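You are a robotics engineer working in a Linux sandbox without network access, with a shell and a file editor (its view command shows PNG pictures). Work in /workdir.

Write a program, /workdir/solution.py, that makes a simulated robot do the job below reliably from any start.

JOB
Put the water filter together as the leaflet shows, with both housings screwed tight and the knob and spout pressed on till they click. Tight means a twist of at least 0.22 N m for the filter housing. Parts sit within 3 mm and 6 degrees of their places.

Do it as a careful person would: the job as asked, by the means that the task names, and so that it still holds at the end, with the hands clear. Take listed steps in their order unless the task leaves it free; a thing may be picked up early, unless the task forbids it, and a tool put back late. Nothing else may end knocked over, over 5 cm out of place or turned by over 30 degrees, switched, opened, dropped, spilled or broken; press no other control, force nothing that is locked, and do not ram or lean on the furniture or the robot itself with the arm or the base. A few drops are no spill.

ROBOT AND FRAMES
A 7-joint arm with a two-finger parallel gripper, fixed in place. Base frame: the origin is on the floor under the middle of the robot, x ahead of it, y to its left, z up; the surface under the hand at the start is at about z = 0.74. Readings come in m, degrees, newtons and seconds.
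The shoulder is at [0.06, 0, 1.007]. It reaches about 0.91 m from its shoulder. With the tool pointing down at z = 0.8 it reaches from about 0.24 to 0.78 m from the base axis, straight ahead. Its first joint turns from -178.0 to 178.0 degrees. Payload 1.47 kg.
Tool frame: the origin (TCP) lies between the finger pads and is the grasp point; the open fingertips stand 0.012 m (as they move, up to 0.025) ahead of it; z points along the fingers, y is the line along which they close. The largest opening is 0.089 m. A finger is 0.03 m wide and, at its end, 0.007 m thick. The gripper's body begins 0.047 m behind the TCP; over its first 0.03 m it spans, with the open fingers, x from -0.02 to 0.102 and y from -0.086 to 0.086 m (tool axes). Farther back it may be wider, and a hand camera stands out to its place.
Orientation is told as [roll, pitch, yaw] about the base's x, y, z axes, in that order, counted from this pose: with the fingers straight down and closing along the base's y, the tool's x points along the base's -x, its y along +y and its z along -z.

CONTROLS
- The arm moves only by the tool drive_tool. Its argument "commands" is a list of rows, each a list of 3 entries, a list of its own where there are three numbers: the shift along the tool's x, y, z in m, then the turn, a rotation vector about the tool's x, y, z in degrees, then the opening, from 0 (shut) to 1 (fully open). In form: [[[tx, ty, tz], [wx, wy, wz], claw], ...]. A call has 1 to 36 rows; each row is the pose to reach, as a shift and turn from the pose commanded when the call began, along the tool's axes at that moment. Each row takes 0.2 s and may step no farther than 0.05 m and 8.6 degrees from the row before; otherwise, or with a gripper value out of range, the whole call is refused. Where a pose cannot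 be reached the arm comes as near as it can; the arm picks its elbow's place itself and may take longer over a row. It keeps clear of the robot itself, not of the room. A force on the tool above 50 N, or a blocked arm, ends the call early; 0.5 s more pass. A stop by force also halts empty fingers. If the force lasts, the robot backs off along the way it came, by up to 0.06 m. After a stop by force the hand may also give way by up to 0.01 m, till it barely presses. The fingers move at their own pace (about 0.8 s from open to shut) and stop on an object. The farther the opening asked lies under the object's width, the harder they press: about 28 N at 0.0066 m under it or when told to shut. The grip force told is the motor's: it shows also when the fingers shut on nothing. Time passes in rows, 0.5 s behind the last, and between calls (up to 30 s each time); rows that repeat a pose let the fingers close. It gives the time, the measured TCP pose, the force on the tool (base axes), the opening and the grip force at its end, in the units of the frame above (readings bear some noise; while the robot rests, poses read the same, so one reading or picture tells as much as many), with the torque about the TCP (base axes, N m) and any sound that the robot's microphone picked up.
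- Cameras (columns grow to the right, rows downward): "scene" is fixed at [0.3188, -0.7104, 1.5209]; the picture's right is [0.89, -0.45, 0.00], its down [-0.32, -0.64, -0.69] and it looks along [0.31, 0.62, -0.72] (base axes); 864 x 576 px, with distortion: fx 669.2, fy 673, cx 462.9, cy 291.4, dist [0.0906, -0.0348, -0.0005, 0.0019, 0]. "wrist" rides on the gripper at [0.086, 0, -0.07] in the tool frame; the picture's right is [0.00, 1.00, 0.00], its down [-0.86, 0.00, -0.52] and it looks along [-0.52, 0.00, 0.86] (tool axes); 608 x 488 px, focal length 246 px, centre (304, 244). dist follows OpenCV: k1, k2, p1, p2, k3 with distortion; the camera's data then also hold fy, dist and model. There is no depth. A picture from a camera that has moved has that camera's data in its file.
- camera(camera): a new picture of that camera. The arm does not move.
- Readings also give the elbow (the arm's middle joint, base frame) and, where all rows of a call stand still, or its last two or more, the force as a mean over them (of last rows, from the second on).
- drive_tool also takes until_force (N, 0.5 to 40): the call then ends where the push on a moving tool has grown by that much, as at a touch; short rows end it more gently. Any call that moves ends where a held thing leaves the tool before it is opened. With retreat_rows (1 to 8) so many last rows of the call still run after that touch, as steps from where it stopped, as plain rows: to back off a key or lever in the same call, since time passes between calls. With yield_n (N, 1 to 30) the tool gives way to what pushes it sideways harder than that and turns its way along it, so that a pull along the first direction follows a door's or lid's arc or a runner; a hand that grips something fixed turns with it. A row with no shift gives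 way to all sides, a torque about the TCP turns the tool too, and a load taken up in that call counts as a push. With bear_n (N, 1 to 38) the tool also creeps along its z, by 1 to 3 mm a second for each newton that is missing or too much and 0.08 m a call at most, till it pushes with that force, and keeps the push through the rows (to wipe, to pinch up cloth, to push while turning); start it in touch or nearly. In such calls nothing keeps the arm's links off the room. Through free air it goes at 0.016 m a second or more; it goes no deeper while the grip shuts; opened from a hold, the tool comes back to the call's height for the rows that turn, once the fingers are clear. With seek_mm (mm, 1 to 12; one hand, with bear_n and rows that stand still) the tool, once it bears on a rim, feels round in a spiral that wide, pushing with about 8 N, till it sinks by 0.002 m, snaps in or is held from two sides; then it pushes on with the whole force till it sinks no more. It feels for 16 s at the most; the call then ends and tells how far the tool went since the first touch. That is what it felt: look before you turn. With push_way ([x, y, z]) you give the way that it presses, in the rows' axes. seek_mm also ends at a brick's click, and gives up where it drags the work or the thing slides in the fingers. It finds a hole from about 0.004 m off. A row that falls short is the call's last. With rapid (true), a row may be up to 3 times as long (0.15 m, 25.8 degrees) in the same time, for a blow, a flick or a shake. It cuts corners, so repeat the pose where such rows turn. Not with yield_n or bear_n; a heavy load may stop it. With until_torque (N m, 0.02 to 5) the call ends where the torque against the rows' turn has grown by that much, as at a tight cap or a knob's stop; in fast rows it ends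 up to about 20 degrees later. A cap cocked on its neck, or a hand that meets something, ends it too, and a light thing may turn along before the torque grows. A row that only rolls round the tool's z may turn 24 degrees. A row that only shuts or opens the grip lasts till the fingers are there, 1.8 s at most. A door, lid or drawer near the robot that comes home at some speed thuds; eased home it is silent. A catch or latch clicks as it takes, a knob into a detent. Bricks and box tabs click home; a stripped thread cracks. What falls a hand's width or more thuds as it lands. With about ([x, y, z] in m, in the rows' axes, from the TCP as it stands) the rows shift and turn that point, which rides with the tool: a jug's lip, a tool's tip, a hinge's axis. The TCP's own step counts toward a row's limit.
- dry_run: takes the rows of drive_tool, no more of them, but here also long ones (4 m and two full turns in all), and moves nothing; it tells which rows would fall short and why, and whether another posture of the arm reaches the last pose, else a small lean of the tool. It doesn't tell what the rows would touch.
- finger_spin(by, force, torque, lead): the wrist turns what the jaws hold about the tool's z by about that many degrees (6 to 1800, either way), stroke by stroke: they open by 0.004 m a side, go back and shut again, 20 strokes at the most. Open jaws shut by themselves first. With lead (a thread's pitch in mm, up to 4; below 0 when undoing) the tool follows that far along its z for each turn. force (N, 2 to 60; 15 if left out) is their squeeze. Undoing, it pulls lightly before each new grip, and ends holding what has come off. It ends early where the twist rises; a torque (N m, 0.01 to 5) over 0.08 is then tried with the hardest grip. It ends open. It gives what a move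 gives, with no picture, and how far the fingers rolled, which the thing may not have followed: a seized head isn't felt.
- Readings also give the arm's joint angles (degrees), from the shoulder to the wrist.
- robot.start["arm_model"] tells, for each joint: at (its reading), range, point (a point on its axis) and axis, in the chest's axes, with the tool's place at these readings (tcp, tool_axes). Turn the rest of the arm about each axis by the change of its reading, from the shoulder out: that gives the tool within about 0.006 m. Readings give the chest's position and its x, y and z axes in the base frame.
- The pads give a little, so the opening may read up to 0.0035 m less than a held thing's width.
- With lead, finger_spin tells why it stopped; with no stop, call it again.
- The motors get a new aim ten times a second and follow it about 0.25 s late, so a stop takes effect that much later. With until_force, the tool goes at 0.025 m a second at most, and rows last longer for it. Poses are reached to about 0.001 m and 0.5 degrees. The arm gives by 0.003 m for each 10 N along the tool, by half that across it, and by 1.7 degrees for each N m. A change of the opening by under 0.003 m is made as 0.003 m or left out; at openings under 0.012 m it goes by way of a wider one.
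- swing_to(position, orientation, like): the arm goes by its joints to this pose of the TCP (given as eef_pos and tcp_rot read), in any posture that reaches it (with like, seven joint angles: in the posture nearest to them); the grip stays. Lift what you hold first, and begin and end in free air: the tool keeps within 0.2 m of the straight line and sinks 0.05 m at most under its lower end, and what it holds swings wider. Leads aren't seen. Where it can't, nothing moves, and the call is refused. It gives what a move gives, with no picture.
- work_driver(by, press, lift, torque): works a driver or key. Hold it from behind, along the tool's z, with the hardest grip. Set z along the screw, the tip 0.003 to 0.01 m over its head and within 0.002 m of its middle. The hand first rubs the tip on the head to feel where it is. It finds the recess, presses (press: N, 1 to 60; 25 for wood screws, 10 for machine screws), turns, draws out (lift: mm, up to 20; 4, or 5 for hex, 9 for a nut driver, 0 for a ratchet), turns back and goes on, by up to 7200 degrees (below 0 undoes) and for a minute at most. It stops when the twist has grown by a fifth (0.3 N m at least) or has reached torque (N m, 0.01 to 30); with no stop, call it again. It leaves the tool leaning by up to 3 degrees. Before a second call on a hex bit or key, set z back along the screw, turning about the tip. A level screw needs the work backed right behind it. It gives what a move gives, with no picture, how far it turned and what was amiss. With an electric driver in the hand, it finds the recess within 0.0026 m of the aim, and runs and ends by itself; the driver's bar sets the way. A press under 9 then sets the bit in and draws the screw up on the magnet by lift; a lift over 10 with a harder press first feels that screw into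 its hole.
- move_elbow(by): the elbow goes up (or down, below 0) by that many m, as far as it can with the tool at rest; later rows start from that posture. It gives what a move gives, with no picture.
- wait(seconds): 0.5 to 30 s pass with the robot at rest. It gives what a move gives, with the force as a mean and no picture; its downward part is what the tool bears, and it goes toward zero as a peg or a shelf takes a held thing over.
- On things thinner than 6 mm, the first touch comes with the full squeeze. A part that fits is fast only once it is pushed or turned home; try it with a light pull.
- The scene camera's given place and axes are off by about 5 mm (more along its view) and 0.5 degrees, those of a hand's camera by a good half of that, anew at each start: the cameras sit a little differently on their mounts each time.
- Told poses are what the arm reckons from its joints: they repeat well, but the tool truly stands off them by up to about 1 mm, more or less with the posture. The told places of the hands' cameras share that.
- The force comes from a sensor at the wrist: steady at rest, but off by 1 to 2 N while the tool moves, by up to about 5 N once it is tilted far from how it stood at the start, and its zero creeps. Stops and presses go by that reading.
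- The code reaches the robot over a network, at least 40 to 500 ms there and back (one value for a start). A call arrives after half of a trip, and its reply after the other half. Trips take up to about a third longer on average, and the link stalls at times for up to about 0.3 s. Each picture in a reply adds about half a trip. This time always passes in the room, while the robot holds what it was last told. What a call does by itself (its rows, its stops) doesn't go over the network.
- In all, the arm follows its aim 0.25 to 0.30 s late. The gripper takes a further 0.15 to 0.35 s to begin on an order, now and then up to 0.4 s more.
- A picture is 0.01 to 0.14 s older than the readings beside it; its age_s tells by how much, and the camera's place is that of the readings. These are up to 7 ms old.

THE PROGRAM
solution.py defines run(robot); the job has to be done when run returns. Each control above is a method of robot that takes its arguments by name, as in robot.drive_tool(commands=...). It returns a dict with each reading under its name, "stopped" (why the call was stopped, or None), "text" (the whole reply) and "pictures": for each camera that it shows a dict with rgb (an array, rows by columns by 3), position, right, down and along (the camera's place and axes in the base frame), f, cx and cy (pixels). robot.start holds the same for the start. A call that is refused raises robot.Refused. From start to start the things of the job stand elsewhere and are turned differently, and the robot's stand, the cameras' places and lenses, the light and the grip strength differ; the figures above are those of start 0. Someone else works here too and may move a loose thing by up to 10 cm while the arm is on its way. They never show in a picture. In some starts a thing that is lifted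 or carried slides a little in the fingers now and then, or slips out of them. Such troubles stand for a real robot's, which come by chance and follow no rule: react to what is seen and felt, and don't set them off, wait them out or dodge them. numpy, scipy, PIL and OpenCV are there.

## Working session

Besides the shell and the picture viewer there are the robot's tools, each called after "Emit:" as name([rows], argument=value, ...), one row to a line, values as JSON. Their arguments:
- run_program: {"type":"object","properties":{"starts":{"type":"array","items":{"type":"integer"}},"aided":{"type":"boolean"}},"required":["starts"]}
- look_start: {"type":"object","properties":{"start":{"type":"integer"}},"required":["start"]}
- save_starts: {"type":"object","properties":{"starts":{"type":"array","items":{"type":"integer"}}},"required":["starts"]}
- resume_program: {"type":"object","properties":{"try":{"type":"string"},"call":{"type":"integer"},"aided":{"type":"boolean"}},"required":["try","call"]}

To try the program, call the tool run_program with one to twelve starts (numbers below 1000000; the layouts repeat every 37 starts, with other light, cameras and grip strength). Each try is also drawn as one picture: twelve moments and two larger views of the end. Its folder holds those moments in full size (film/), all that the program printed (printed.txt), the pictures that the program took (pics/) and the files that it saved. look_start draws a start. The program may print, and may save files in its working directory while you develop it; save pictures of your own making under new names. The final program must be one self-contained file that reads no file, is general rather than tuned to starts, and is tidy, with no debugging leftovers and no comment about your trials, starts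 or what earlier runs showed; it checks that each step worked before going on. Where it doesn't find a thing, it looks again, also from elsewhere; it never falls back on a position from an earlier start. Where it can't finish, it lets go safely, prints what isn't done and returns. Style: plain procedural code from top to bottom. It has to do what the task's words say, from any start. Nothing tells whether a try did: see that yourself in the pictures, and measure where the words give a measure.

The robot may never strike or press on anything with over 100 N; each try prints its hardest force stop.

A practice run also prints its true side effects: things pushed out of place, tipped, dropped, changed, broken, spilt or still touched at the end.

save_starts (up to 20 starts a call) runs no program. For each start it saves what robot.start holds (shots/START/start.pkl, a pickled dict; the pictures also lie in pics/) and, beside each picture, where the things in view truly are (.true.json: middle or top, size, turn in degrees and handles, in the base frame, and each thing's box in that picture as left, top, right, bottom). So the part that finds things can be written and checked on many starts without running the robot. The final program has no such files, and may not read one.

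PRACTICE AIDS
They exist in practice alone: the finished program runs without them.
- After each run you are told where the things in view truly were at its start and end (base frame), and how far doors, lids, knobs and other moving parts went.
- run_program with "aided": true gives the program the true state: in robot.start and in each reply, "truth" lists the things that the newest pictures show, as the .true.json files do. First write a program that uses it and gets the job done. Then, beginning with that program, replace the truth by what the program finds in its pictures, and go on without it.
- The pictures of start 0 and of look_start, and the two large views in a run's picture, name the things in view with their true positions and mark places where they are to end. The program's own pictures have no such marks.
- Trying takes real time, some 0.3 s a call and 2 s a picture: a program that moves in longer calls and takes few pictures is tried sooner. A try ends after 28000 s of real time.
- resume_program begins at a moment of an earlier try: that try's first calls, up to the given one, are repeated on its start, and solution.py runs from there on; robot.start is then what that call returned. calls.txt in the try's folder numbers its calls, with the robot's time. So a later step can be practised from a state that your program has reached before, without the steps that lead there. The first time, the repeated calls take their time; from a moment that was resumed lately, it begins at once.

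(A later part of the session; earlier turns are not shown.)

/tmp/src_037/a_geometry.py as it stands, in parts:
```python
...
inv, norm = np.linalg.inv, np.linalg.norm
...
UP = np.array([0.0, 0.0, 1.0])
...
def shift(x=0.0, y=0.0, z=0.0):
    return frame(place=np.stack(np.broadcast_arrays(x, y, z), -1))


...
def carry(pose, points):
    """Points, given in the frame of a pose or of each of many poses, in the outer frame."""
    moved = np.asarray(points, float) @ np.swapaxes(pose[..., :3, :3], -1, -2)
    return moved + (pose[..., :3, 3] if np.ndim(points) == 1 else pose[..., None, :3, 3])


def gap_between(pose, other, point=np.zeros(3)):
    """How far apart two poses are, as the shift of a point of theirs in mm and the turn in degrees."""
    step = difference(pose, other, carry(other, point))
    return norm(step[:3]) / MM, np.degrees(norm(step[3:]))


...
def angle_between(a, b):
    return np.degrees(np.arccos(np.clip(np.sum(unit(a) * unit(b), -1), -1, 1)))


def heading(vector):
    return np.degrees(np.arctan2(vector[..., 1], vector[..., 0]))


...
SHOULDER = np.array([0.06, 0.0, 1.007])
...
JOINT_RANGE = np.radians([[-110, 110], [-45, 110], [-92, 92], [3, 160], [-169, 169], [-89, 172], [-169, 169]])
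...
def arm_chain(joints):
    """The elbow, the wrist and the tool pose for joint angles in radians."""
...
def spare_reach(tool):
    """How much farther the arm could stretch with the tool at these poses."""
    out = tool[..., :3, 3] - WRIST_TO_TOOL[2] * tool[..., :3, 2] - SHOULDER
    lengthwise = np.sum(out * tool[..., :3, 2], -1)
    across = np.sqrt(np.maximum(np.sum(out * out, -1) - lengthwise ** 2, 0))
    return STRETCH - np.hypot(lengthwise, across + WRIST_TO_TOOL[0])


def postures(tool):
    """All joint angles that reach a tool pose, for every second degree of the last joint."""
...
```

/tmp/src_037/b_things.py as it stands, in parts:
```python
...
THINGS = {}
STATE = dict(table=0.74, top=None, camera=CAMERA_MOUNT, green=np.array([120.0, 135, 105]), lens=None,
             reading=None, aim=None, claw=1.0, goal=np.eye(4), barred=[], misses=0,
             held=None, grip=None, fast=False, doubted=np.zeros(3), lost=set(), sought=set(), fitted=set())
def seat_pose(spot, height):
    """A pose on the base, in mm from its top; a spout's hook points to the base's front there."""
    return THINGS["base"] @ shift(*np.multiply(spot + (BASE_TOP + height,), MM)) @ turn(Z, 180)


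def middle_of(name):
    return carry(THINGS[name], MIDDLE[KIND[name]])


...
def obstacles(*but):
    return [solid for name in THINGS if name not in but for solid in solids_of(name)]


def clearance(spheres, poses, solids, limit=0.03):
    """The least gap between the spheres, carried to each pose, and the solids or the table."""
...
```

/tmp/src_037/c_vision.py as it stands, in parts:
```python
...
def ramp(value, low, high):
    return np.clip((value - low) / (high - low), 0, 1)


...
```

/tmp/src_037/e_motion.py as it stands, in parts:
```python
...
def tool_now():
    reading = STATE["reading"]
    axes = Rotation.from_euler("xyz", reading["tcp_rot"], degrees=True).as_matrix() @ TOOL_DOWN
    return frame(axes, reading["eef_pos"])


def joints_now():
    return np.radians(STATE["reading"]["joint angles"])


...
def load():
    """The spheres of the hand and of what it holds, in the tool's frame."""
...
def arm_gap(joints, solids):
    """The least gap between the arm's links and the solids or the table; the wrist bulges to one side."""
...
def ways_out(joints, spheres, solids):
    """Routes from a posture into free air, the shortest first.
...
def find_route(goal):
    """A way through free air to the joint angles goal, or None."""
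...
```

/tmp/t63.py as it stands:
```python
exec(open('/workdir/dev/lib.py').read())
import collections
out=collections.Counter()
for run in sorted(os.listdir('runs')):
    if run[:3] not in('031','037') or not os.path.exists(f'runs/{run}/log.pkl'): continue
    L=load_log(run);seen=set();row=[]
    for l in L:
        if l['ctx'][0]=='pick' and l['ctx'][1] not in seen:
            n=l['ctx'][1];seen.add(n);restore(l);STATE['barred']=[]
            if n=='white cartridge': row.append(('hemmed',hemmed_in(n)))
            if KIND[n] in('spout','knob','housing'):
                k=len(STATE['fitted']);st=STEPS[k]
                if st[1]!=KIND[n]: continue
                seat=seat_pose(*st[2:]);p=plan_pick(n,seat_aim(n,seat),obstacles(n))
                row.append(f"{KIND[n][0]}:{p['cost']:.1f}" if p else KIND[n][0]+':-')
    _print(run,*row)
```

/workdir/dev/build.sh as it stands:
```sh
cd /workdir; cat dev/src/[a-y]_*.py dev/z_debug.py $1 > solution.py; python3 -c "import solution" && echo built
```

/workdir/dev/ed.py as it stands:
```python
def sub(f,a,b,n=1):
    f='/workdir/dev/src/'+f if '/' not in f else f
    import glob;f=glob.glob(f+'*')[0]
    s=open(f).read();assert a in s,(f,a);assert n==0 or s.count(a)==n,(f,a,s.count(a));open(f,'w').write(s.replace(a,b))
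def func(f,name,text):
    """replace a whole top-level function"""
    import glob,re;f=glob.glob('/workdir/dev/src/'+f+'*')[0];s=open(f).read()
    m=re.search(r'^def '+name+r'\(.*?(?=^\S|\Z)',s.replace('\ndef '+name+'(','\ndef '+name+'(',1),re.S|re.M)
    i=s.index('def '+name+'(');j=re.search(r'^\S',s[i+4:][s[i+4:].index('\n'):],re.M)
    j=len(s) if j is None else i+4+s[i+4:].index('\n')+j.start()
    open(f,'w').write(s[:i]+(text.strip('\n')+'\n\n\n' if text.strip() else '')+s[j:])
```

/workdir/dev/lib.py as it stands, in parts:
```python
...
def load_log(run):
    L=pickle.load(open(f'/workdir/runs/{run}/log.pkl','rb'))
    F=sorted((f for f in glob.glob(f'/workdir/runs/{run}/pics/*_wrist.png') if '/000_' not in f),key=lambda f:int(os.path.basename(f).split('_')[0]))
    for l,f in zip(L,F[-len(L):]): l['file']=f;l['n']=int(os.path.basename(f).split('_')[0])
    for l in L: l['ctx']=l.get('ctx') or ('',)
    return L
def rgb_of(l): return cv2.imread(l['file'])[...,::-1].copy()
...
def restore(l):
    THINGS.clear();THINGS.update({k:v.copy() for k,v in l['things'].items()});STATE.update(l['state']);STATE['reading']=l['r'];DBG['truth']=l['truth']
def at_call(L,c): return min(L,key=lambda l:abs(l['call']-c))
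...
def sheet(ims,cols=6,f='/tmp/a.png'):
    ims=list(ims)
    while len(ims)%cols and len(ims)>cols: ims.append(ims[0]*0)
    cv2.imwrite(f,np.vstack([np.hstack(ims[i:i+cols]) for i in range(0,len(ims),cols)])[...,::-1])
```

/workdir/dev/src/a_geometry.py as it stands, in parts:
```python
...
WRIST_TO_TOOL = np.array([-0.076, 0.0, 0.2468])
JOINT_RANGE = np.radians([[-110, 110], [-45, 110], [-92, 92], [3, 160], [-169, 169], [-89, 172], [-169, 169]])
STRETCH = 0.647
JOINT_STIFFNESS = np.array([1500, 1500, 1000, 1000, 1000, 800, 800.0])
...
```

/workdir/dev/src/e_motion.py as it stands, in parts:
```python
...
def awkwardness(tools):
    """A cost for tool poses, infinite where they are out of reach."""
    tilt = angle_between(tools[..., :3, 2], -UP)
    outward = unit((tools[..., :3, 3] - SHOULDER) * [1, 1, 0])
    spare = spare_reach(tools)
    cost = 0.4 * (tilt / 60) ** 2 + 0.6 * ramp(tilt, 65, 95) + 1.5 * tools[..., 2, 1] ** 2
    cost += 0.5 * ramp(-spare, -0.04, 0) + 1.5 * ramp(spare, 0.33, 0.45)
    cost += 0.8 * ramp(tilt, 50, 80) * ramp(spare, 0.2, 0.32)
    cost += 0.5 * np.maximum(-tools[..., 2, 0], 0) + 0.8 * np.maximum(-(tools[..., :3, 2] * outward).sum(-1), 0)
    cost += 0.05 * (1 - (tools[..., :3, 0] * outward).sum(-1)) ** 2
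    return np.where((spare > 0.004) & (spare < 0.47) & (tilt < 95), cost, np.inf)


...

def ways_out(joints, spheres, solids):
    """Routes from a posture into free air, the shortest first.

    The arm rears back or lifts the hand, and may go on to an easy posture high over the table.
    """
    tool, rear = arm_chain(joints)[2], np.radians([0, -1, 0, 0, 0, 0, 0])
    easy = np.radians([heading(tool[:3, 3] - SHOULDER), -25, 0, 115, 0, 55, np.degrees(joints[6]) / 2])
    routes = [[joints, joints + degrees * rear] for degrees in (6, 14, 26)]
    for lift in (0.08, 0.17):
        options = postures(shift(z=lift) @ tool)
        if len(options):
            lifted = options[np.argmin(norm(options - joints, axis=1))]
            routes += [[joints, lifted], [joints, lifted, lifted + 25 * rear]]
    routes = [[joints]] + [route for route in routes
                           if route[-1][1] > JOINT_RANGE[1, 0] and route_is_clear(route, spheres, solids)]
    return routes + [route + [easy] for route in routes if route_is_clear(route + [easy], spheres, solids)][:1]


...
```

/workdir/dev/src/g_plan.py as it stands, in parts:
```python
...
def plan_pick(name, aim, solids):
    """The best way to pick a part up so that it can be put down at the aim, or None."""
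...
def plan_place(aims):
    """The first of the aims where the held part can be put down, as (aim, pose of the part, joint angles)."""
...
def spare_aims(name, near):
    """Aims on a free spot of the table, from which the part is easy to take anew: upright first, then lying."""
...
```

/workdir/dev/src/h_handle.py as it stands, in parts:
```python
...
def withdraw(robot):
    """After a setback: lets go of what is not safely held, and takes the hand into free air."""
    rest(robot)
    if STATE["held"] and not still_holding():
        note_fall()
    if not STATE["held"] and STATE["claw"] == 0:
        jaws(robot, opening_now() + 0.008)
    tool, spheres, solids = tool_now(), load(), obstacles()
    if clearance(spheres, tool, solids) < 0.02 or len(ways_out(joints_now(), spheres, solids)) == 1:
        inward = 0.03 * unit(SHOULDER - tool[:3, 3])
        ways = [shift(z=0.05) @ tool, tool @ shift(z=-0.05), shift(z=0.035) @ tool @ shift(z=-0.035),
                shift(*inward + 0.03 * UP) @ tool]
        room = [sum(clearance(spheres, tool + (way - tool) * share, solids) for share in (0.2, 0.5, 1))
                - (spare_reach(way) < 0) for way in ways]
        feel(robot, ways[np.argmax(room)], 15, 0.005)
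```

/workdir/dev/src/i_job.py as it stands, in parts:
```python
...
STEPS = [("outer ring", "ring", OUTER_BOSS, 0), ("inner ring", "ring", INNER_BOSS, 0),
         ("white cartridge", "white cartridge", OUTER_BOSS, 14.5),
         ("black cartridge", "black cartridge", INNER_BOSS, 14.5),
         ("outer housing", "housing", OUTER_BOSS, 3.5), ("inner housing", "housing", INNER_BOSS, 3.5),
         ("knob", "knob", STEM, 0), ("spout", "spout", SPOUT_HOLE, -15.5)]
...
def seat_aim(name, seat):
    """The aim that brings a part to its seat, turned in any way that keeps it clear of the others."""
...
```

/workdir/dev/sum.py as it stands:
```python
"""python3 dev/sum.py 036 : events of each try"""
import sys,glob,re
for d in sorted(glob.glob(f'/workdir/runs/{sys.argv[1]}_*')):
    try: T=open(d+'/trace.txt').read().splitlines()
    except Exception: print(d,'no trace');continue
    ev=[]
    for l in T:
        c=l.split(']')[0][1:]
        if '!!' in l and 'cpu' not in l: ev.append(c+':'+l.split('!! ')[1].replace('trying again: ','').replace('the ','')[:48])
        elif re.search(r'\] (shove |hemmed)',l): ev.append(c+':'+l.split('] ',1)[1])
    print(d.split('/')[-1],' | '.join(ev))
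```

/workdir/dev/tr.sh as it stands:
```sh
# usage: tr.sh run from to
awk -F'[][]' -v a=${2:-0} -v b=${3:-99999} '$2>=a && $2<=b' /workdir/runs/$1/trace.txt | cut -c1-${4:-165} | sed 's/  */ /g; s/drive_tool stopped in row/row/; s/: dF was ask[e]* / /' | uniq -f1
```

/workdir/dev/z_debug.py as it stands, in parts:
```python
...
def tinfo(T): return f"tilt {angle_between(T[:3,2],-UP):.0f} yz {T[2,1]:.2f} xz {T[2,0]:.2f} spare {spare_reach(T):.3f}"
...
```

```bash
cd /workdir; grep -n "=====" runs/041_start50/trace.txt; bash dev/tr.sh 041_start50 300 420 190 | head -50
```

```text
16:[107] ===== ring True t=200
31:[201] ===== ring True t=347
44:[238] ===== white cartridge True t=408
58:[278] ===== black cartridge True t=477
76:[335] ===== housing True t=664
110:[414] ===== housing False t=1280
[303] hold met 0.62/0.62 w 0.0552 d [-0.2 0.2 0.3 0. 0. 0. ] err [-0.4 0.2 -1.8] true tilt 0 yaw 131.0
[307] row 25 z=0.8439 F=[1.1, 0.2, 0.5] w=0.0548
[307] lowered True [-0. 0.2 -0.8] F [1.1, 0.2, 0.5]
[317] inspect 2s second housing at [0.59 0.142 0.8424] tilt 0.1 err [-0.2 -0. -2. ] true tilt 0 yaw 131.0
[317] is_at False [0.1 7.6 0. ] 
[323] finger_spin {'fingers rolled': 540.0} z=0.9184 F=[0.2, 0.2, 0.7] w=0.0481
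[324] finger_spin the twist at the wrist rose to the torque asked for {'fingers rolled': 520.0} z=0.9135 F=[0.3, -0.4, 0.5] w=0.0481
[335] inspect 2s second housing at [0.5899 0.1419 0.8343] tilt 0.3 err [-0.3 -0.1 -1. ] true tilt 0 yaw 129.0
[335] is_at True [ 0.1 -0.4 0.3] 
[335] ===== housing True t=664
[343] inspect 1s first housing at [0.8172 0.321 0.7679] tilt 90.0 err [-0.9 -0.5 -0.1] true tilt 90 yaw -71.0
[343] plan spout seat=False 1s cost 0.58 w 0.028/0.044 lean 90 tcp [ 0. 17.7303 30.6667] tilt 5 yz -0.06 xz 0.06 spare 0.074
[343] plan first housing seat=True 0s cost 3.80 w 0.056/0.072 lean 90 tcp [14.572 0. 44.75 ] tilt 30 yz 0.50 xz -0.00 spare 0.009
[351] picked met 0.63 w 0.0561 dz 0.2
[353] hold met 0.54/0.54 w 0.0561 d [-0.7 0. -0.1 -0. 0. 0. ] err [-0.6 -0.3 -0.4] true tilt 90 yaw -5.0
[353] place seat=True 1s tilt 90 yz 0.00 xz 1.00 spare 0.306
[354] corrective swing [ 13. -17. -18. -1. 43. 4. -29.]
[358] hold met 0.58/0.58 w 0.0561 d [-0.7 0.2 0. -0. -0. 0. ] err [-0.1 0.1 0.4] true tilt 0 yaw -105.0
[362] row 20: the force on the tool passed its limit at 50 N (the z=0.8279 F=[-0.1, 1.2, 0.3] w=0.0561
[362] !! trying again: stopped in row 20: the force on the tool passed its limit at 50 N (the readings are from after the stop); the commanded pose is now the measured one
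[366] hold met 0.47/0.60 w 0.0561 d [-0.7 0.1 1.6 -0. -0. 0. ] TAKEN [-0.7 0.1 1.6 -0. -0. 0. ] err [ 0.1 -0.2 -0.9] true tilt 0 yaw -106.0
[366] !! trying again: no place for the held part
[370] hold met 0.60/0.60 w 0.0561 d [-0. 0.1 -0.1 -0. 0. 0. ] err [ 0. -0.7 -1.1] true tilt 0 yaw -106.0
[370] place seat=True 0s tilt 90 yz 0.00 xz 1.00 spare 0.348
[372] corrective swing [-1. 6. -1. 1. -9. -4. 6.]
[378] hold met 0.56/0.61 w 0.0561 d [-1.1 0.1 0.3 -0. 0. 0. ] err [-0.2 -0.1 -0.8] true tilt 0 yaw -166.0
[382] row 25 z=0.8257 F=[1.3, 0.4, 1.9] w=0.0561
[382] lowered True [-0. -0.1 -0.1] F [1.3, 0.4, 1.9]
[385] !! trying again: the first housing could not be measured
[414] ===== housing False t=1280
[414] !! not done: inner housing, knob, spout
[414] !! cpu 754 pics 74
```

```bash
cd /workdir; cat > /tmp/t66.py <<'EOF'
exec(open('/workdir/dev/lib.py').read())
L=load_log('041_start50')
ims=[]
for l in L[-6:]:
    restore(l);_print(l['call'],l['ctx'],np.round(l['r']['joint angles']),l['r']['eef_pos'],l['r']['tcp_rot'],'armgap',arm_gap(joints_now(),obstacles()))
    ims.append(cv2.resize(rgb_of(l),None,fx=.6,fy=.6))
_print({n:np.round(middle_of(n),3).tolist() for n in THINGS})
sheet(ims,3)
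EOF
python3 /tmp/t66.py; sed -n 358,414p runs/041_start50/calls.txt | awk '{printf "%s:%s:%s ", $1,$2,$4}'; ls runs/041_start50/film
```

```text
347 ('pick', 'first housing') [ 30.  58.  -5.  61. -23.  40. -35.] [0.7772, 0.3099, 0.8323] [30.3, 0.0, -101.4] armgap 0.05000000596046447
353 ('check_hold',) [ 27.  68.  -3.  43. -21.  46. -41.] [0.8069, 0.3043, 0.8204] [29.6, 0.0, -101.2] armgap 0.05000000596046447
358 ('check_hold',) [-97.  96.  81. 148.  -8.  -6. -93.] [0.5795, 0.0437, 0.9501] [151.2, 89.8, 16.2] armgap 0.05000000596046447
366 ('check_hold',) [-98. 104.  71. 144. -14.  -3. -99.] [0.5784, 0.0433, 0.8776] [7.2, 89.8, -128.0] armgap 0.041473820973444375
370 ('check_hold',) [-98.  98.  77. 147. -12.  -5. -93.] [0.5783, 0.0428, 0.9274] [7.1, 89.8, -128.1] armgap 0.05000000596046447
378 ('check_hold',) [-79. 106.  76. 155. 161.  91.  82.] [0.574, 0.0583, 0.9506] [85.0, 90.0, -110.1] armgap 0.05000000596046447
{'leaflet': [0.932, -0.003, 0.869], 'base': [0.59, 0.05, 0.774], 'rack': [0.54, -0.239, 0.745], 'block': [0.68, -0.179, 0.752], 'knob': [0.426, -0.295, 0.75], 'spout': [0.727, -0.037, 0.751], 'first ring': [0.59, 0.142, 0.77], 'second ring': [0.589, 0.054, 0.77], 'white cartridge': [0.59, 0.142, 0.83], 'black cartridge': [0.59, 0.054, 0.83], 'second housing': [0.589, 0.142, 0.835]}
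358:705.1:camera 359:706.7:drive_tool 360:707.7:drive_tool 361:712.5:drive_tool 362:717.1:drive_tool 363:718.4:wait 364:721.2:drive_tool 365:722.5:wait 366:722.8:camera 367:754.1:wait 368:757.0:drive_tool 369:758.2:wait 370:758.5:camera 371:762.9:drive_tool 372:766.0:drive_tool 373:767.2:swing_to 374:770.4:drive_tool 375:773.8:drive_tool 376:777.0:drive_tool 377:778.2:wait 378:778.5:camera 379:780.1:drive_tool 380:781.1:drive_tool 381:786.1:drive_tool 382:791.9:drive_tool 383:793.3:drive_tool 384:795.5:drive_tool 385:796.9:drive_tool 386:828.1:wait 387:829.2:drive_tool 388:860.4:wait 389:861.5:drive_tool 390:892.7:wait 391:893.7:drive_tool 392:925.0:wait 393:926.1:drive_tool 394:957.4:wait 395:958.4:drive_tool 396:989.7:wait 397:990.7:drive_tool 398:1022.0:wait 399:1023.0:drive_tool 400:1054.3:wait 401:1055.3:drive_tool 402:1086.6:wait 403:1087.7:drive_tool 404:1119.0:wait 405:1120.0:drive_tool 406:1151.2:wait 407:1152.3:drive_tool 408:1183.6:wait 409:1184.6:drive_tool 410:1215.8:wait 411:1216.9:drive_tool 412:1248.1:wait 413:1249.2:drive_tool 414:1280.4:wait 00_0s.png
01_39s.png
02_74s.png
03_125s.png
04_175s.png
05_249s.png
06_393s.png
07_551s.png
08_763s.png
09_957s.png
10_1151s.png
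11_1281s.png
```

View /workdir/runs/041_start50/film.png

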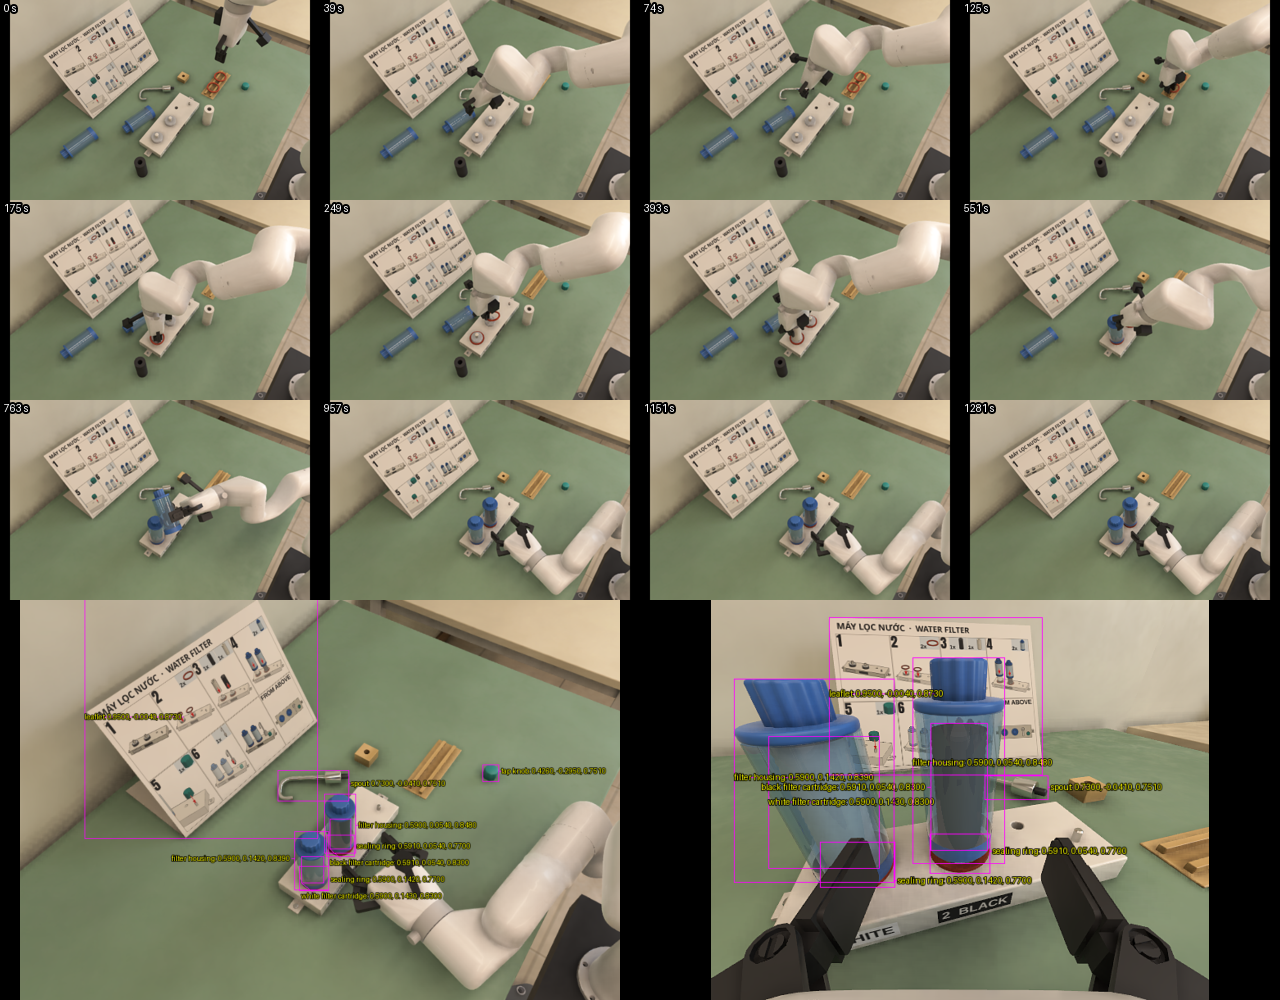

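```bash
cd /workdir; cat > /tmp/t67.py <<'EOF'
exec(open('/workdir/dev/lib.py').read())
rows=[]
for run in sorted(os.listdir('runs')):
    if run[:3]<'028' or not os.path.exists(f'runs/{run}/log.pkl'): continue
    L=pickle.load(open(f'runs/{run}/log.pkl','rb'))
    for l in L:
        q=np.array(l['r']['joint angles']);e,w,T=arm_chain(np.radians(q))
        rows.append((run,l['call'],(l.get('ctx') or [''])[0],q,e[2],spare_reach(T),angle_between(T[:3,2],-UP)))
Q=np.array([r[3] for r in rows]);_print(len(Q));_print(np.percentile(Q,[0,0.3,1,5,50,95,99,99.7,100],axis=0).round())
E=np.array([r[4] for r in rows])
_print('elbow z',np.percentile(E,[0,0.3,1,2,5,50]))
for r in sorted(rows,key=lambda r:r[4])[:40]: _print(r[0],r[1],r[2],r[3].round(),'ez %.3f spare %.3f tilt %.0f'%r[4:])
EOF
python3 /tmp/t67.py | sed 's/  */ /g'
```

```text
7899
[[-108. -44. -73. 41. -156. -88. -163.]
 [ -90. -43. -51. 47. -127. -82. -142.]
 [ -71. -41. -41. 57. -103. -66. -138.]
 [ -58. -41. -13. 69. -63. -22. -110.]
 [ 2. 8. 0. 121. 0. 52. -0.]
 [ 59. 49. 15. 140. 65. 71. 94.]
 [ 73. 61. 43. 145. 96. 87. 137.]
 [ 86. 71. 62. 148. 127. 95. 139.]
 [ 108. 106. 83. 158. 161. 107. 154.]]
elbow z [0.9154 1.0656 1.1061 1.1312 1.1611 1.2771]
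041_start50 378 check_hold [-79. 106. 76. 155. 161. 91. 82.] ez 0.915 spare 0.383 tilt 90
041_start50 366 check_hold [-98. 104. 71. 144. -14. -3. -99.] ez 0.920 spare 0.326 tilt 90
041_start50 370 check_hold [-98. 98. 77. 147. -12. -5. -93.] ez 0.953 spare 0.339 tilt 90
041_start50 358 check_hold [-97. 96. 81. 148. -8. -6. -93.] ez 0.965 spare 0.342 tilt 90
036_start13 373 check_hold [ -97. 96. 83. 148. 1. -6. -101.] ez 0.968 spare 0.342 tilt 90
029_start22 778 check_hold [-78. 91. 59. 146. -36. -26. -75.] ez 0.973 spare 0.346 tilt 80
029_start12 465 check_hold [-97. 95. 82. 148. -13. -6. -86.] ez 0.975 spare 0.343 tilt 90
029_start15 788 check_hold [-78. 88. 59. 143. -26. -53. -73.] ez 0.988 spare 0.334 tilt 80
029_start22 796 check_hold [-45. 87. 56. 144. -19. -86. -69.] ez 0.991 spare 0.360 tilt 81
029_start22 790 check_hold [-45. 87. 58. 145. -17. -85. -70.] ez 0.992 spare 0.359 tilt 80
029_start22 785 check_hold [-79. 88. 62. 148. -35. -27. -72.] ez 0.993 spare 0.355 tilt 81
029_start15 791 check_hold [-76. 85. 58. 143. -28. -55. -69.] ez 1.005 spare 0.337 tilt 80
029_start15 825 check_hold [ 67. 79. -54. 142. 28. -62. 60.] ez 1.035 spare 0.336 tilt 80
031_start30 296 check_hold [ 45. 74. -15. 43. -44. 35. 107.] ez 1.042 spare 0.011 tilt 53
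037_start38 358 check_hold [-29. 73. -11. 52. 9. 6. 5.] ez 1.042 spare 0.019 tilt 50
029_start15 828 check_hold [ 66. 77. -54. 142. 28. -62. 58.] ez 1.044 spare 0.337 tilt 80
030_start20 389 check_hold [-15. 76. -49. 42. 25. 52. -58.] ez 1.044 spare 0.008 tilt 32
029_start20 395 check_hold [-14. 76. -49. 43. 25. 51. -58.] ez 1.045 spare 0.009 tilt 32
041_start75 369 check_hold [-39. 72. 8. 54. 1. 5. -11.] ez 1.047 spare 0.021 tilt 50
029_start15 798 check_hold [-76. 77. 63. 147. -22. -55. -66.] ez 1.049 spare 0.348 tilt 80
041_start92 333 check_hold [29. 71. 1. 41. 13. 39. 80.] ez 1.052 spare 0.006 tilt 31
037_start55 371 check_hold [25. 71. 14. 42. -4. 37. 88.] ez 1.053 spare 0.007 tilt 32
031_start27 313 check_hold [ 10. 71. -33. 43. -107. -57. 103.] ez 1.060 spare 0.136 tilt 40
041_start50 353 check_hold [ 27. 68. -3. 43. -21. 46. -41.] ez 1.066 spare 0.009 tilt 30
031_start33 479 inspect [-62. 68. 3. 44. 20. 48. 51.] ez 1.066 spare 0.010 tilt 27
036_start13 367 check_hold [ 28. 68. -5. 45. -20. 44. -40.] ez 1.070 spare 0.011 tilt 30
031_start32 408 check_hold [ -43. 68. 17. 66. 54. 107. -134.] ez 1.071 spare 0.052 tilt 90
037_start39 290 check_hold [ 28. 67. -0. 47. 21. 38. 122.] ez 1.072 spare 0.014 tilt 31
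029_start23 740 check_hold [-24. 73. 67. 118. 146. 40. 137.] ez 1.073 spare 0.241 tilt 90
037_start37 497 pick [ -35. 68. 18. 59. 47. 74. -128.] ez 1.073 spare 0.034 tilt 63
029_start20 389 pick [ -6. 70. -51. 56. 26. 48. -59.] ez 1.074 spare 0.026 tilt 31
037_start43 244 check_hold [ 39. 67. 16. 67. 86. -59. -57.] ez 1.075 spare 0.159 tilt 60
030_start20 383 pick [ -6. 70. -51. 57. 27. 48. -60.] ez 1.075 spare 0.028 tilt 32
041_start92 368 check_hold [32. 67. 3. 48. 15. 39. 57.] ez 1.075 spare 0.014 tilt 30
041_start75 358 inspect [-46. 66. 10. 48. 26. 45. 12.] ez 1.079 spare 0.015 tilt 36
029_start23 325 check_hold [ 83. 66. 19. 70. 84. -65. -54.] ez 1.080 spare 0.172 tilt 60
037_start44 401 check_hold [15. 66. 3. 44. 12. 55. 44.] ez 1.080 spare 0.010 tilt 20
037_start38 343 inspect [-34. 65. -2. 56. 5. 32. -3.] ez 1.082 spare 0.024 tilt 27
031_start25 434 check_hold [ -47. 66. 20. 62. 57. 56. -112.] ez 1.084 spare 0.042 tilt 63
031_start27 382 check_hold [ 54. 66. 26. 75. 81. -72. -50.] ez 1.084 spare 0.187 tilt 60
```

```bash
cd /workdir; cat > /tmp/t68.py <<'EOF'
exec(open('/workdir/dev/lib.py').read())
L=load_log('041_start50');l=L[-1];restore(l)
T=shift(z=-0.125)@tool_now();n,h=STATE['held'];THINGS[n]=T@h;STATE['held']=None
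T=T@shift(z=-0.06);JR=JOINT_RANGE.copy();JOINT_RANGE[1,1]=2.1;JOINT_RANGE[3,1]=3.
q=postures(T);q=q[np.argmin(norm(q-joints_now(),axis=1))];JOINT_RANGE[:]=JR
_print(np.degrees(q).round())
STATE['reading']=dict(l['r'],**{'joint angles':np.degrees(q),'width':0.0889,'eef_pos':T[:3,3]})
sp,so=load(),obstacles()
_print('clear',clearance(sp,T,so),arm_gap(q,so))
for r in ways_out(q,sp,so): _print([np.degrees(x).round().tolist() for x in r[1:]])
EOF
python3 /tmp/t68.py
```

```text
[-78. 103.  50. 154. 138.  98.  94.]
clear 0.026113949716091156 0.018990314809690004
[]
[[-78.0, 97.0, 50.0, 154.0, 138.0, 98.0, 94.0]]
[[-78.0, 89.0, 50.0, 154.0, 138.0, 98.0, 94.0]]
[[-78.0, 77.0, 50.0, 154.0, 138.0, 98.0, 94.0]]
```

```bash
cd /workdir; python3 - <<'EOF'
exec(open('dev/ed.py').read())
sub('a_',"""JOINT_RANGE = np.radians([[-110, 110], [-45, 110], [-92, 92], [3, 160], [-169, 169], [-89, 172], [-169, 169]])
""","""# The part of each joint's range that is used: it keeps the elbow up and the arm in front of its stand.
JOINT_RANGE = np.radians([[-110, 110], [-45, 79], [-92, 92], [3, 153], [-169, 169], [-89, 172], [-169, 169]])
""")
sub('e_',"""    return np.where((spare > 0.004) & (spare < 0.47) & (tilt < 95), cost, np.inf)""",
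"""    return np.where((spare > 0.004) & (spare < 0.47 - 0.16 * ramp(tilt, 55, 80)) & (tilt < 95), cost, np.inf)""")
sub('e_','''def ways_out(joints, spheres, solids):''','''def easy_posture(joints):
    """A posture high over the table, on the side where the hand is."""
    side = heading(arm_chain(joints)[2][:3, 3] - SHOULDER)
    return np.radians([side, -25, 0, 115, 0, 55, np.degrees(joints[6]) / 2])


def ways_out(joints, spheres, solids):''')
sub('e_','''    The arm rears back or lifts the hand, and may go on to an easy posture high over the table.
    """
    tool, rear = arm_chain(joints)[2], np.radians([0, -1, 0, 0, 0, 0, 0])
    easy = np.radians([heading(tool[:3, 3] - SHOULDER), -25, 0, 115, 0, 55, np.degrees(joints[6]) / 2])
''','''    The arm rears back or lifts the hand, and may go on to the easy posture.
    """
    tool, rear, easy = arm_chain(joints)[2], np.radians([0, -1, 0, 0, 0, 0, 0]), easy_posture(joints)
''')
sub('h_',"or len(ways_out(joints_now(), spheres, solids)) == 1:","or not find_route(easy_posture(joints_now())):")
EOF
python3 /tmp/t63.py > /tmp/o2.txt;  paste /tmp/o1.txt /tmp/o2.txt | sed "s/('hemmed', //g; s/[0-9]*_start//g" | awk -F'\t' '$1!=$2'
cat > /tmp/t69.py <<'EOF'
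exec(open('/workdir/dev/lib.py').read())
for run,c in (('041_start50',347),('036_start13',367),('029_start12',458)):
    L=load_log(run);l=at_call(L,c);restore(l);STATE['barred']=[];n=l['ctx'][-1];_print(l['ctx'])
    if n not in THINGS: continue
    k=len(STATE['fitted']);seat=seat_pose(*STEPS[k][2:])
    for aim in [seat_aim(n,seat)]+spare_aims(n,carry(THINGS["base"], (-0.2, 0, 0))):
        t0=time.time();r=plan_pick(n,aim,obstacles(n));_print(round(time.time()-t0,1),r and f"cost {r['cost']:.2f} w {r['width']:.3f}/{r['opening']:.3f} lean {angle_between(r['grip'][:3,2],-UP):.0f} tcp {r['grip'][:3,3]*1e3} "+tinfo(r['tool']))
EOF
python3 /tmp/t69.py; grep -h "plan .*housing seat=True" runs/0{31,37,41}*/trace.txt | awk '{for(i=1;i<=NF;i++) if($i=="cost") print $(i+1)}' | sort -n | tail -12 | tr '\n' ' '
```

```text
32 []) h:1.1 h:2.1 k:0.8 s:3.9	32 []) h:1.1 h:2.1 k:0.8 s:-
('pick', 'first housing')
0.3 cost 3.80 w 0.056/0.072 lean 90 tcp [14.572  0.    44.75 ] tilt 30 yz 0.50 xz -0.00 spare 0.009
0.3 None
0.3 cost 1.25 w 0.056/0.072 lean 100 tcp [14.3506  0.      5.4696] tilt 22 yz 0.34 xz 0.16 spare 0.023
('check_hold',)
('check_hold',)
1.87 1.89 1.96 2.10 2.31 2.33 2.35 2.93 3.10 3.14 3.17 3.80 
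```

```bash
cd /workdir; cat > /tmp/t69.py <<'EOF'
exec(open('/workdir/dev/lib.py').read())
for run,c in (('041_start50',353),('036_start13',367),('029_start22',778)):
    L=load_log(run);l=at_call(L,c);restore(l);STATE['barred']=[];n=STATE['held'][0]
    k=len(STATE['fitted']);seat=seat_pose(*STEPS[k][2:])
    try: aim,pose,q=plan_place([seat_aim(n,seat)]+spare_aims(n,carry(THINGS["base"], (-0.2, 0, 0))))
    except Setback as e: _print(e);continue
    T=pose@inv(STATE['held'][1]);P=postures(T);q2=P[np.argmin(norm(P-q,axis=1))]
    _print(n,aim['leeway'],np.degrees(q).round(),np.degrees(q2).round(),tinfo(T),arm_gap(q2,obstacles()),arm_chain(q2)[:2])
EOF
python3 /tmp/t69.py
```

```text
first housing 0.025 [ -12.   11.   -7.  141.  114.   79. -154.] [ -13.   35.   -6.  134.  117.   88. -168.] tilt 90 yz 0.00 xz 1.00 spare 0.306 0.03711434193955303 (array([ 0.2623, -0.0542,  1.2185]), array([ 0.3933, -0.1197,  0.8994]))
first housing 0.025 [ -11.   11.   -7.  141.  115.   79. -154.] [ -13.   35.   -6.  134.  117.   88. -168.] tilt 90 yz 0.00 xz 1.00 spare 0.305 0.03697271535334305 (array([ 0.2624, -0.0538,  1.2185]), array([ 0.3941, -0.1185,  0.8995]))
knob inf [105.  21. -53. 131.  35.  31. 146.] [100.  26. -46. 130.  43.  28. 140.] tilt 10 yz 0.00 xz -0.17 spare 0.273 0.05000000596046447 (array([0.0707, 0.1635, 1.2555]), array([0.2709, 0.3238, 1.0157]))
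```

```bash
cd /workdir; cat > /tmp/t70.py <<'EOF'
exec(open('/workdir/dev/lib.py').read())
JOINT_RANGE[:]=np.radians([[-178,178],[-100,125],[-178,178],[0,170],[-178,178],[-100,178],[-178,178]])
R=[]
for run in sorted(os.listdir('runs')):
    if run[:3]<'031' or not os.path.exists(f'runs/{run}/log.pkl'): continue
    L=pickle.load(open(f'runs/{run}/log.pkl','rb'))
    for a,b in zip(L,L[1:]):
        if (a.get('ctx') or [''])[0]=='pick' and (b.get('ctx') or [''])[0]=='check_hold':
            qa,qb=np.radians(a['r']['joint angles']),np.radians(b['r']['joint angles'])
            P=postures(arm_chain(qb)[2])
            if not len(P): continue
            d=P-qa
            c=[P[np.argmin(m)] for m in (norm(d,axis=1),np.abs(d).max(1)+0.2*norm(d,axis=1),np.abs(d[:,2]))]
            R.append([np.degrees(np.abs(x-qb).max()) for x in c]+[np.degrees(qa[2]),np.degrees(qb[2]-c[0][2]),np.degrees(qb[6]-c[0][6])])
R=np.array(R);_print(len(R));_print(np.percentile(R[:,:3],[50,90,97,100],axis=0).round(1));_print(R[np.argsort(-R[:,0])[:14]].round())
EOF
python3 /tmp/t70.py
```

```text
355
[[  1.1   1.2   1.3]
 [  3.4   4.1 181.6]
 [  7.6   8.9 196.4]
 [ 40.8  40.8 210.1]]
[[ 41.  41. 165. -10. -41.  -1.]
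 [ 35.  35.  67.  17.  35. -35.]
 [ 31.  31. 169.  16.  31.   1.]
 [ 27.  27. 171.  -4. -27.  -1.]
 [ 26.  26. 159. -40.  26.  -1.]
 [ 16.  16. 158. -42. -16.  -0.]
 [ 14.  14. 186.   1. -14.  -0.]
 [ 10.  10. 191. -24. -10.  -1.]
 [ 10.  10. 180.   3.  10.  -1.]
 [  8.   8. 198.  29.   8.   0.]
 [  8.   7. 193.  15.   8.   1.]
 [  7.   7. 196.  24.  -7.   1.]
 [  7.   7. 210. -36.   7.   1.]
 [  7.   7. 197.   2.   7.   2.]]
```

```bash
cd /workdir; python3 - <<'EOF'
exec(open('dev/ed.py').read())
func('e_','posture_for','''
def posture_for(poses, solids):
    """Joint angles for the first of a chain of tool poses, from which the arm glides freely through the others."""
    if any(np.less(gap_between(poses[0], barred), (25, 16)).all() for barred in STATE["barred"]):
        return None
    options = [postures(pose) for pose in poses]
    if not all(len(q) for q in options):
        return None
    first = current = options[0]
    strain = first[:, 2] ** 2 + 0.3 * first[:, 4] ** 2 + 0.02 * ((first - joints_now()) ** 2).sum(1)
    strain += 3 * ramp(np.abs(first[:, 6]), 2.4, 3.0)
    for following in options:
        apart = norm(current[:, None] - following, axis=-1)
        current = following[apart.argmin(1)]
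        room = arm_gap(current, solids)
        strain += np.where((apart.min(1) < 0.8) & (room > 0.012), apart.min(1) ** 2 + ramp(-room, -0.03, 0), np.inf)
    return first[np.argmin(strain)] if strain.min() < 5 else None
''')
EOF
python3 /tmp/t63.py > /tmp/o2.txt;  paste /tmp/o1.txt /tmp/o2.txt | sed "s/('hemmed', //g; s/[0-9]*_start//g" | awk -F'\t' '$1!=$2'; python3 /tmp/t69.py; python3 dev/sum.py 041 | cut -c1-400; bash dev/tr.sh 041_start50 107 201 170 | head -20
```

```text
32 []) h:1.1 h:2.1 k:0.8 s:3.9	32 []) h:1.1 h:2.1 k:0.8 s:-
first housing 0.025 [ -12.   11.   -7.  141.  114.   79. -154.] [ -13.   35.   -6.  134.  117.   88. -168.] tilt 90 yz 0.00 xz 1.00 spare 0.306 0.03711434193955303 (array([ 0.2623, -0.0542,  1.2185]), array([ 0.3933, -0.1197,  0.8994]))
first housing 0.025 [ -11.   11.   -7.  141.  115.   79. -154.] [ -13.   35.   -6.  134.  117.   88. -168.] tilt 90 yz 0.00 xz 1.00 spare 0.305 0.03697271535334305 (array([ 0.2624, -0.0538,  1.2185]), array([ 0.3941, -0.1185,  0.8995]))
knob inf [108.  22. -56. 130.  38.  32. 144.] [102.  27. -49. 130.  46.  29. 138.] tilt 10 yz 0.00 xz -0.17 spare 0.273 0.05000000596046447 (array([0.0632, 0.1688, 1.2521]), array([0.27  , 0.3263, 1.016 ]))
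041_start46 535:filter is put together
041_start47 576:filter is put together
041_start48 517:filter is put together
041_start49 495:filter is put together
041_start50 135:second ring has left fingers | 362:stopped in row 20: force on tool passed its limi | 366:no place for held part | 385:first housing could not be measured | 387:first housing could not be measured | 389:first housing could not be measured | 391:first housing could not be measured | 393:first housing could not be measured | 395:first housing could not be measured | 397:first housing
041_start51 462:filter is put together
041_start52 116:stopped in row 10: held thing left tool; command | 530:filter is put together
041_start54 506:filter is put together
041_start58 634:filter is put together
041_start75 543:filter is put together
041_start92 334:stopped in row 11: held thing left tool; command | 573:filter is put together
[107] inspect 1s first ring at [0.5906 0.1419 0.7699] tilt 0.0 err [ 0.6 -0.1 -0.1] true tilt 0 yaw -94.0
[107] is_at True [ 0.7 -0. 0. ] 
[107] ===== ring True t=200
[118] inspect 1s second ring at [ 0.5427 -0.2785 0.7539] tilt 0.0 err [-0.3 -0.5 -0.1] true tilt 0 yaw -92.0
[118] plan second ring seat=True 0s cost 0.60 w 0.011/0.022 lean 0 tcp [ 0. 22.4 27.8465] tilt 0 yz -0.00 xz -0.00 spare 0.169
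[126] row 8 z=0.7769 F=[-0.1, -0.1, 1.0] w=0.0221
[129] picked met 0.84 w 0.0097 dz -1.7
[131] hold met 0.81/0.82 w 0.0097 d [-0.6 0.3 0.9 -0.2 -1.4 -0. ] err [-0.6 -0. -0.5] true tilt 0 yaw -93.0
[131] place seat=True 0s tilt 1 yz -0.00 xz 0.02 spare 0.182
[135] !! trying again: the second ring has left the fingers
[138] find_missing second ring ['second ring']
[184] inspect 6s second ring at [0.579 0.0567 0.7792] tilt 17.8 err [ 0. -0.3 -0.8] true tilt 20 yaw -132.0
[184] is_at False [10.9 9.3 17.8] 
[190] row 11 z=0.803 F=[-0.4, -0.2, 1.0] w=0.0433
[193] row 15 z=0.7956 F=[0.1, -0.2, 0.3] w=0.0487
[201] inspect 1s second ring at [0.5905 0.0537 0.7699] tilt 0.0 err [-0.5 -0.3 -0.1] true tilt 0 yaw -123.0
[201] is_at True [ 0.8 -0. 0. ] 
[201] ===== ring True t=347
```

```bash
cd /workdir; bash dev/build.sh; rm -rf /tmp/src_042; cp -r dev/src /tmp/src_042
```

```text
built
```

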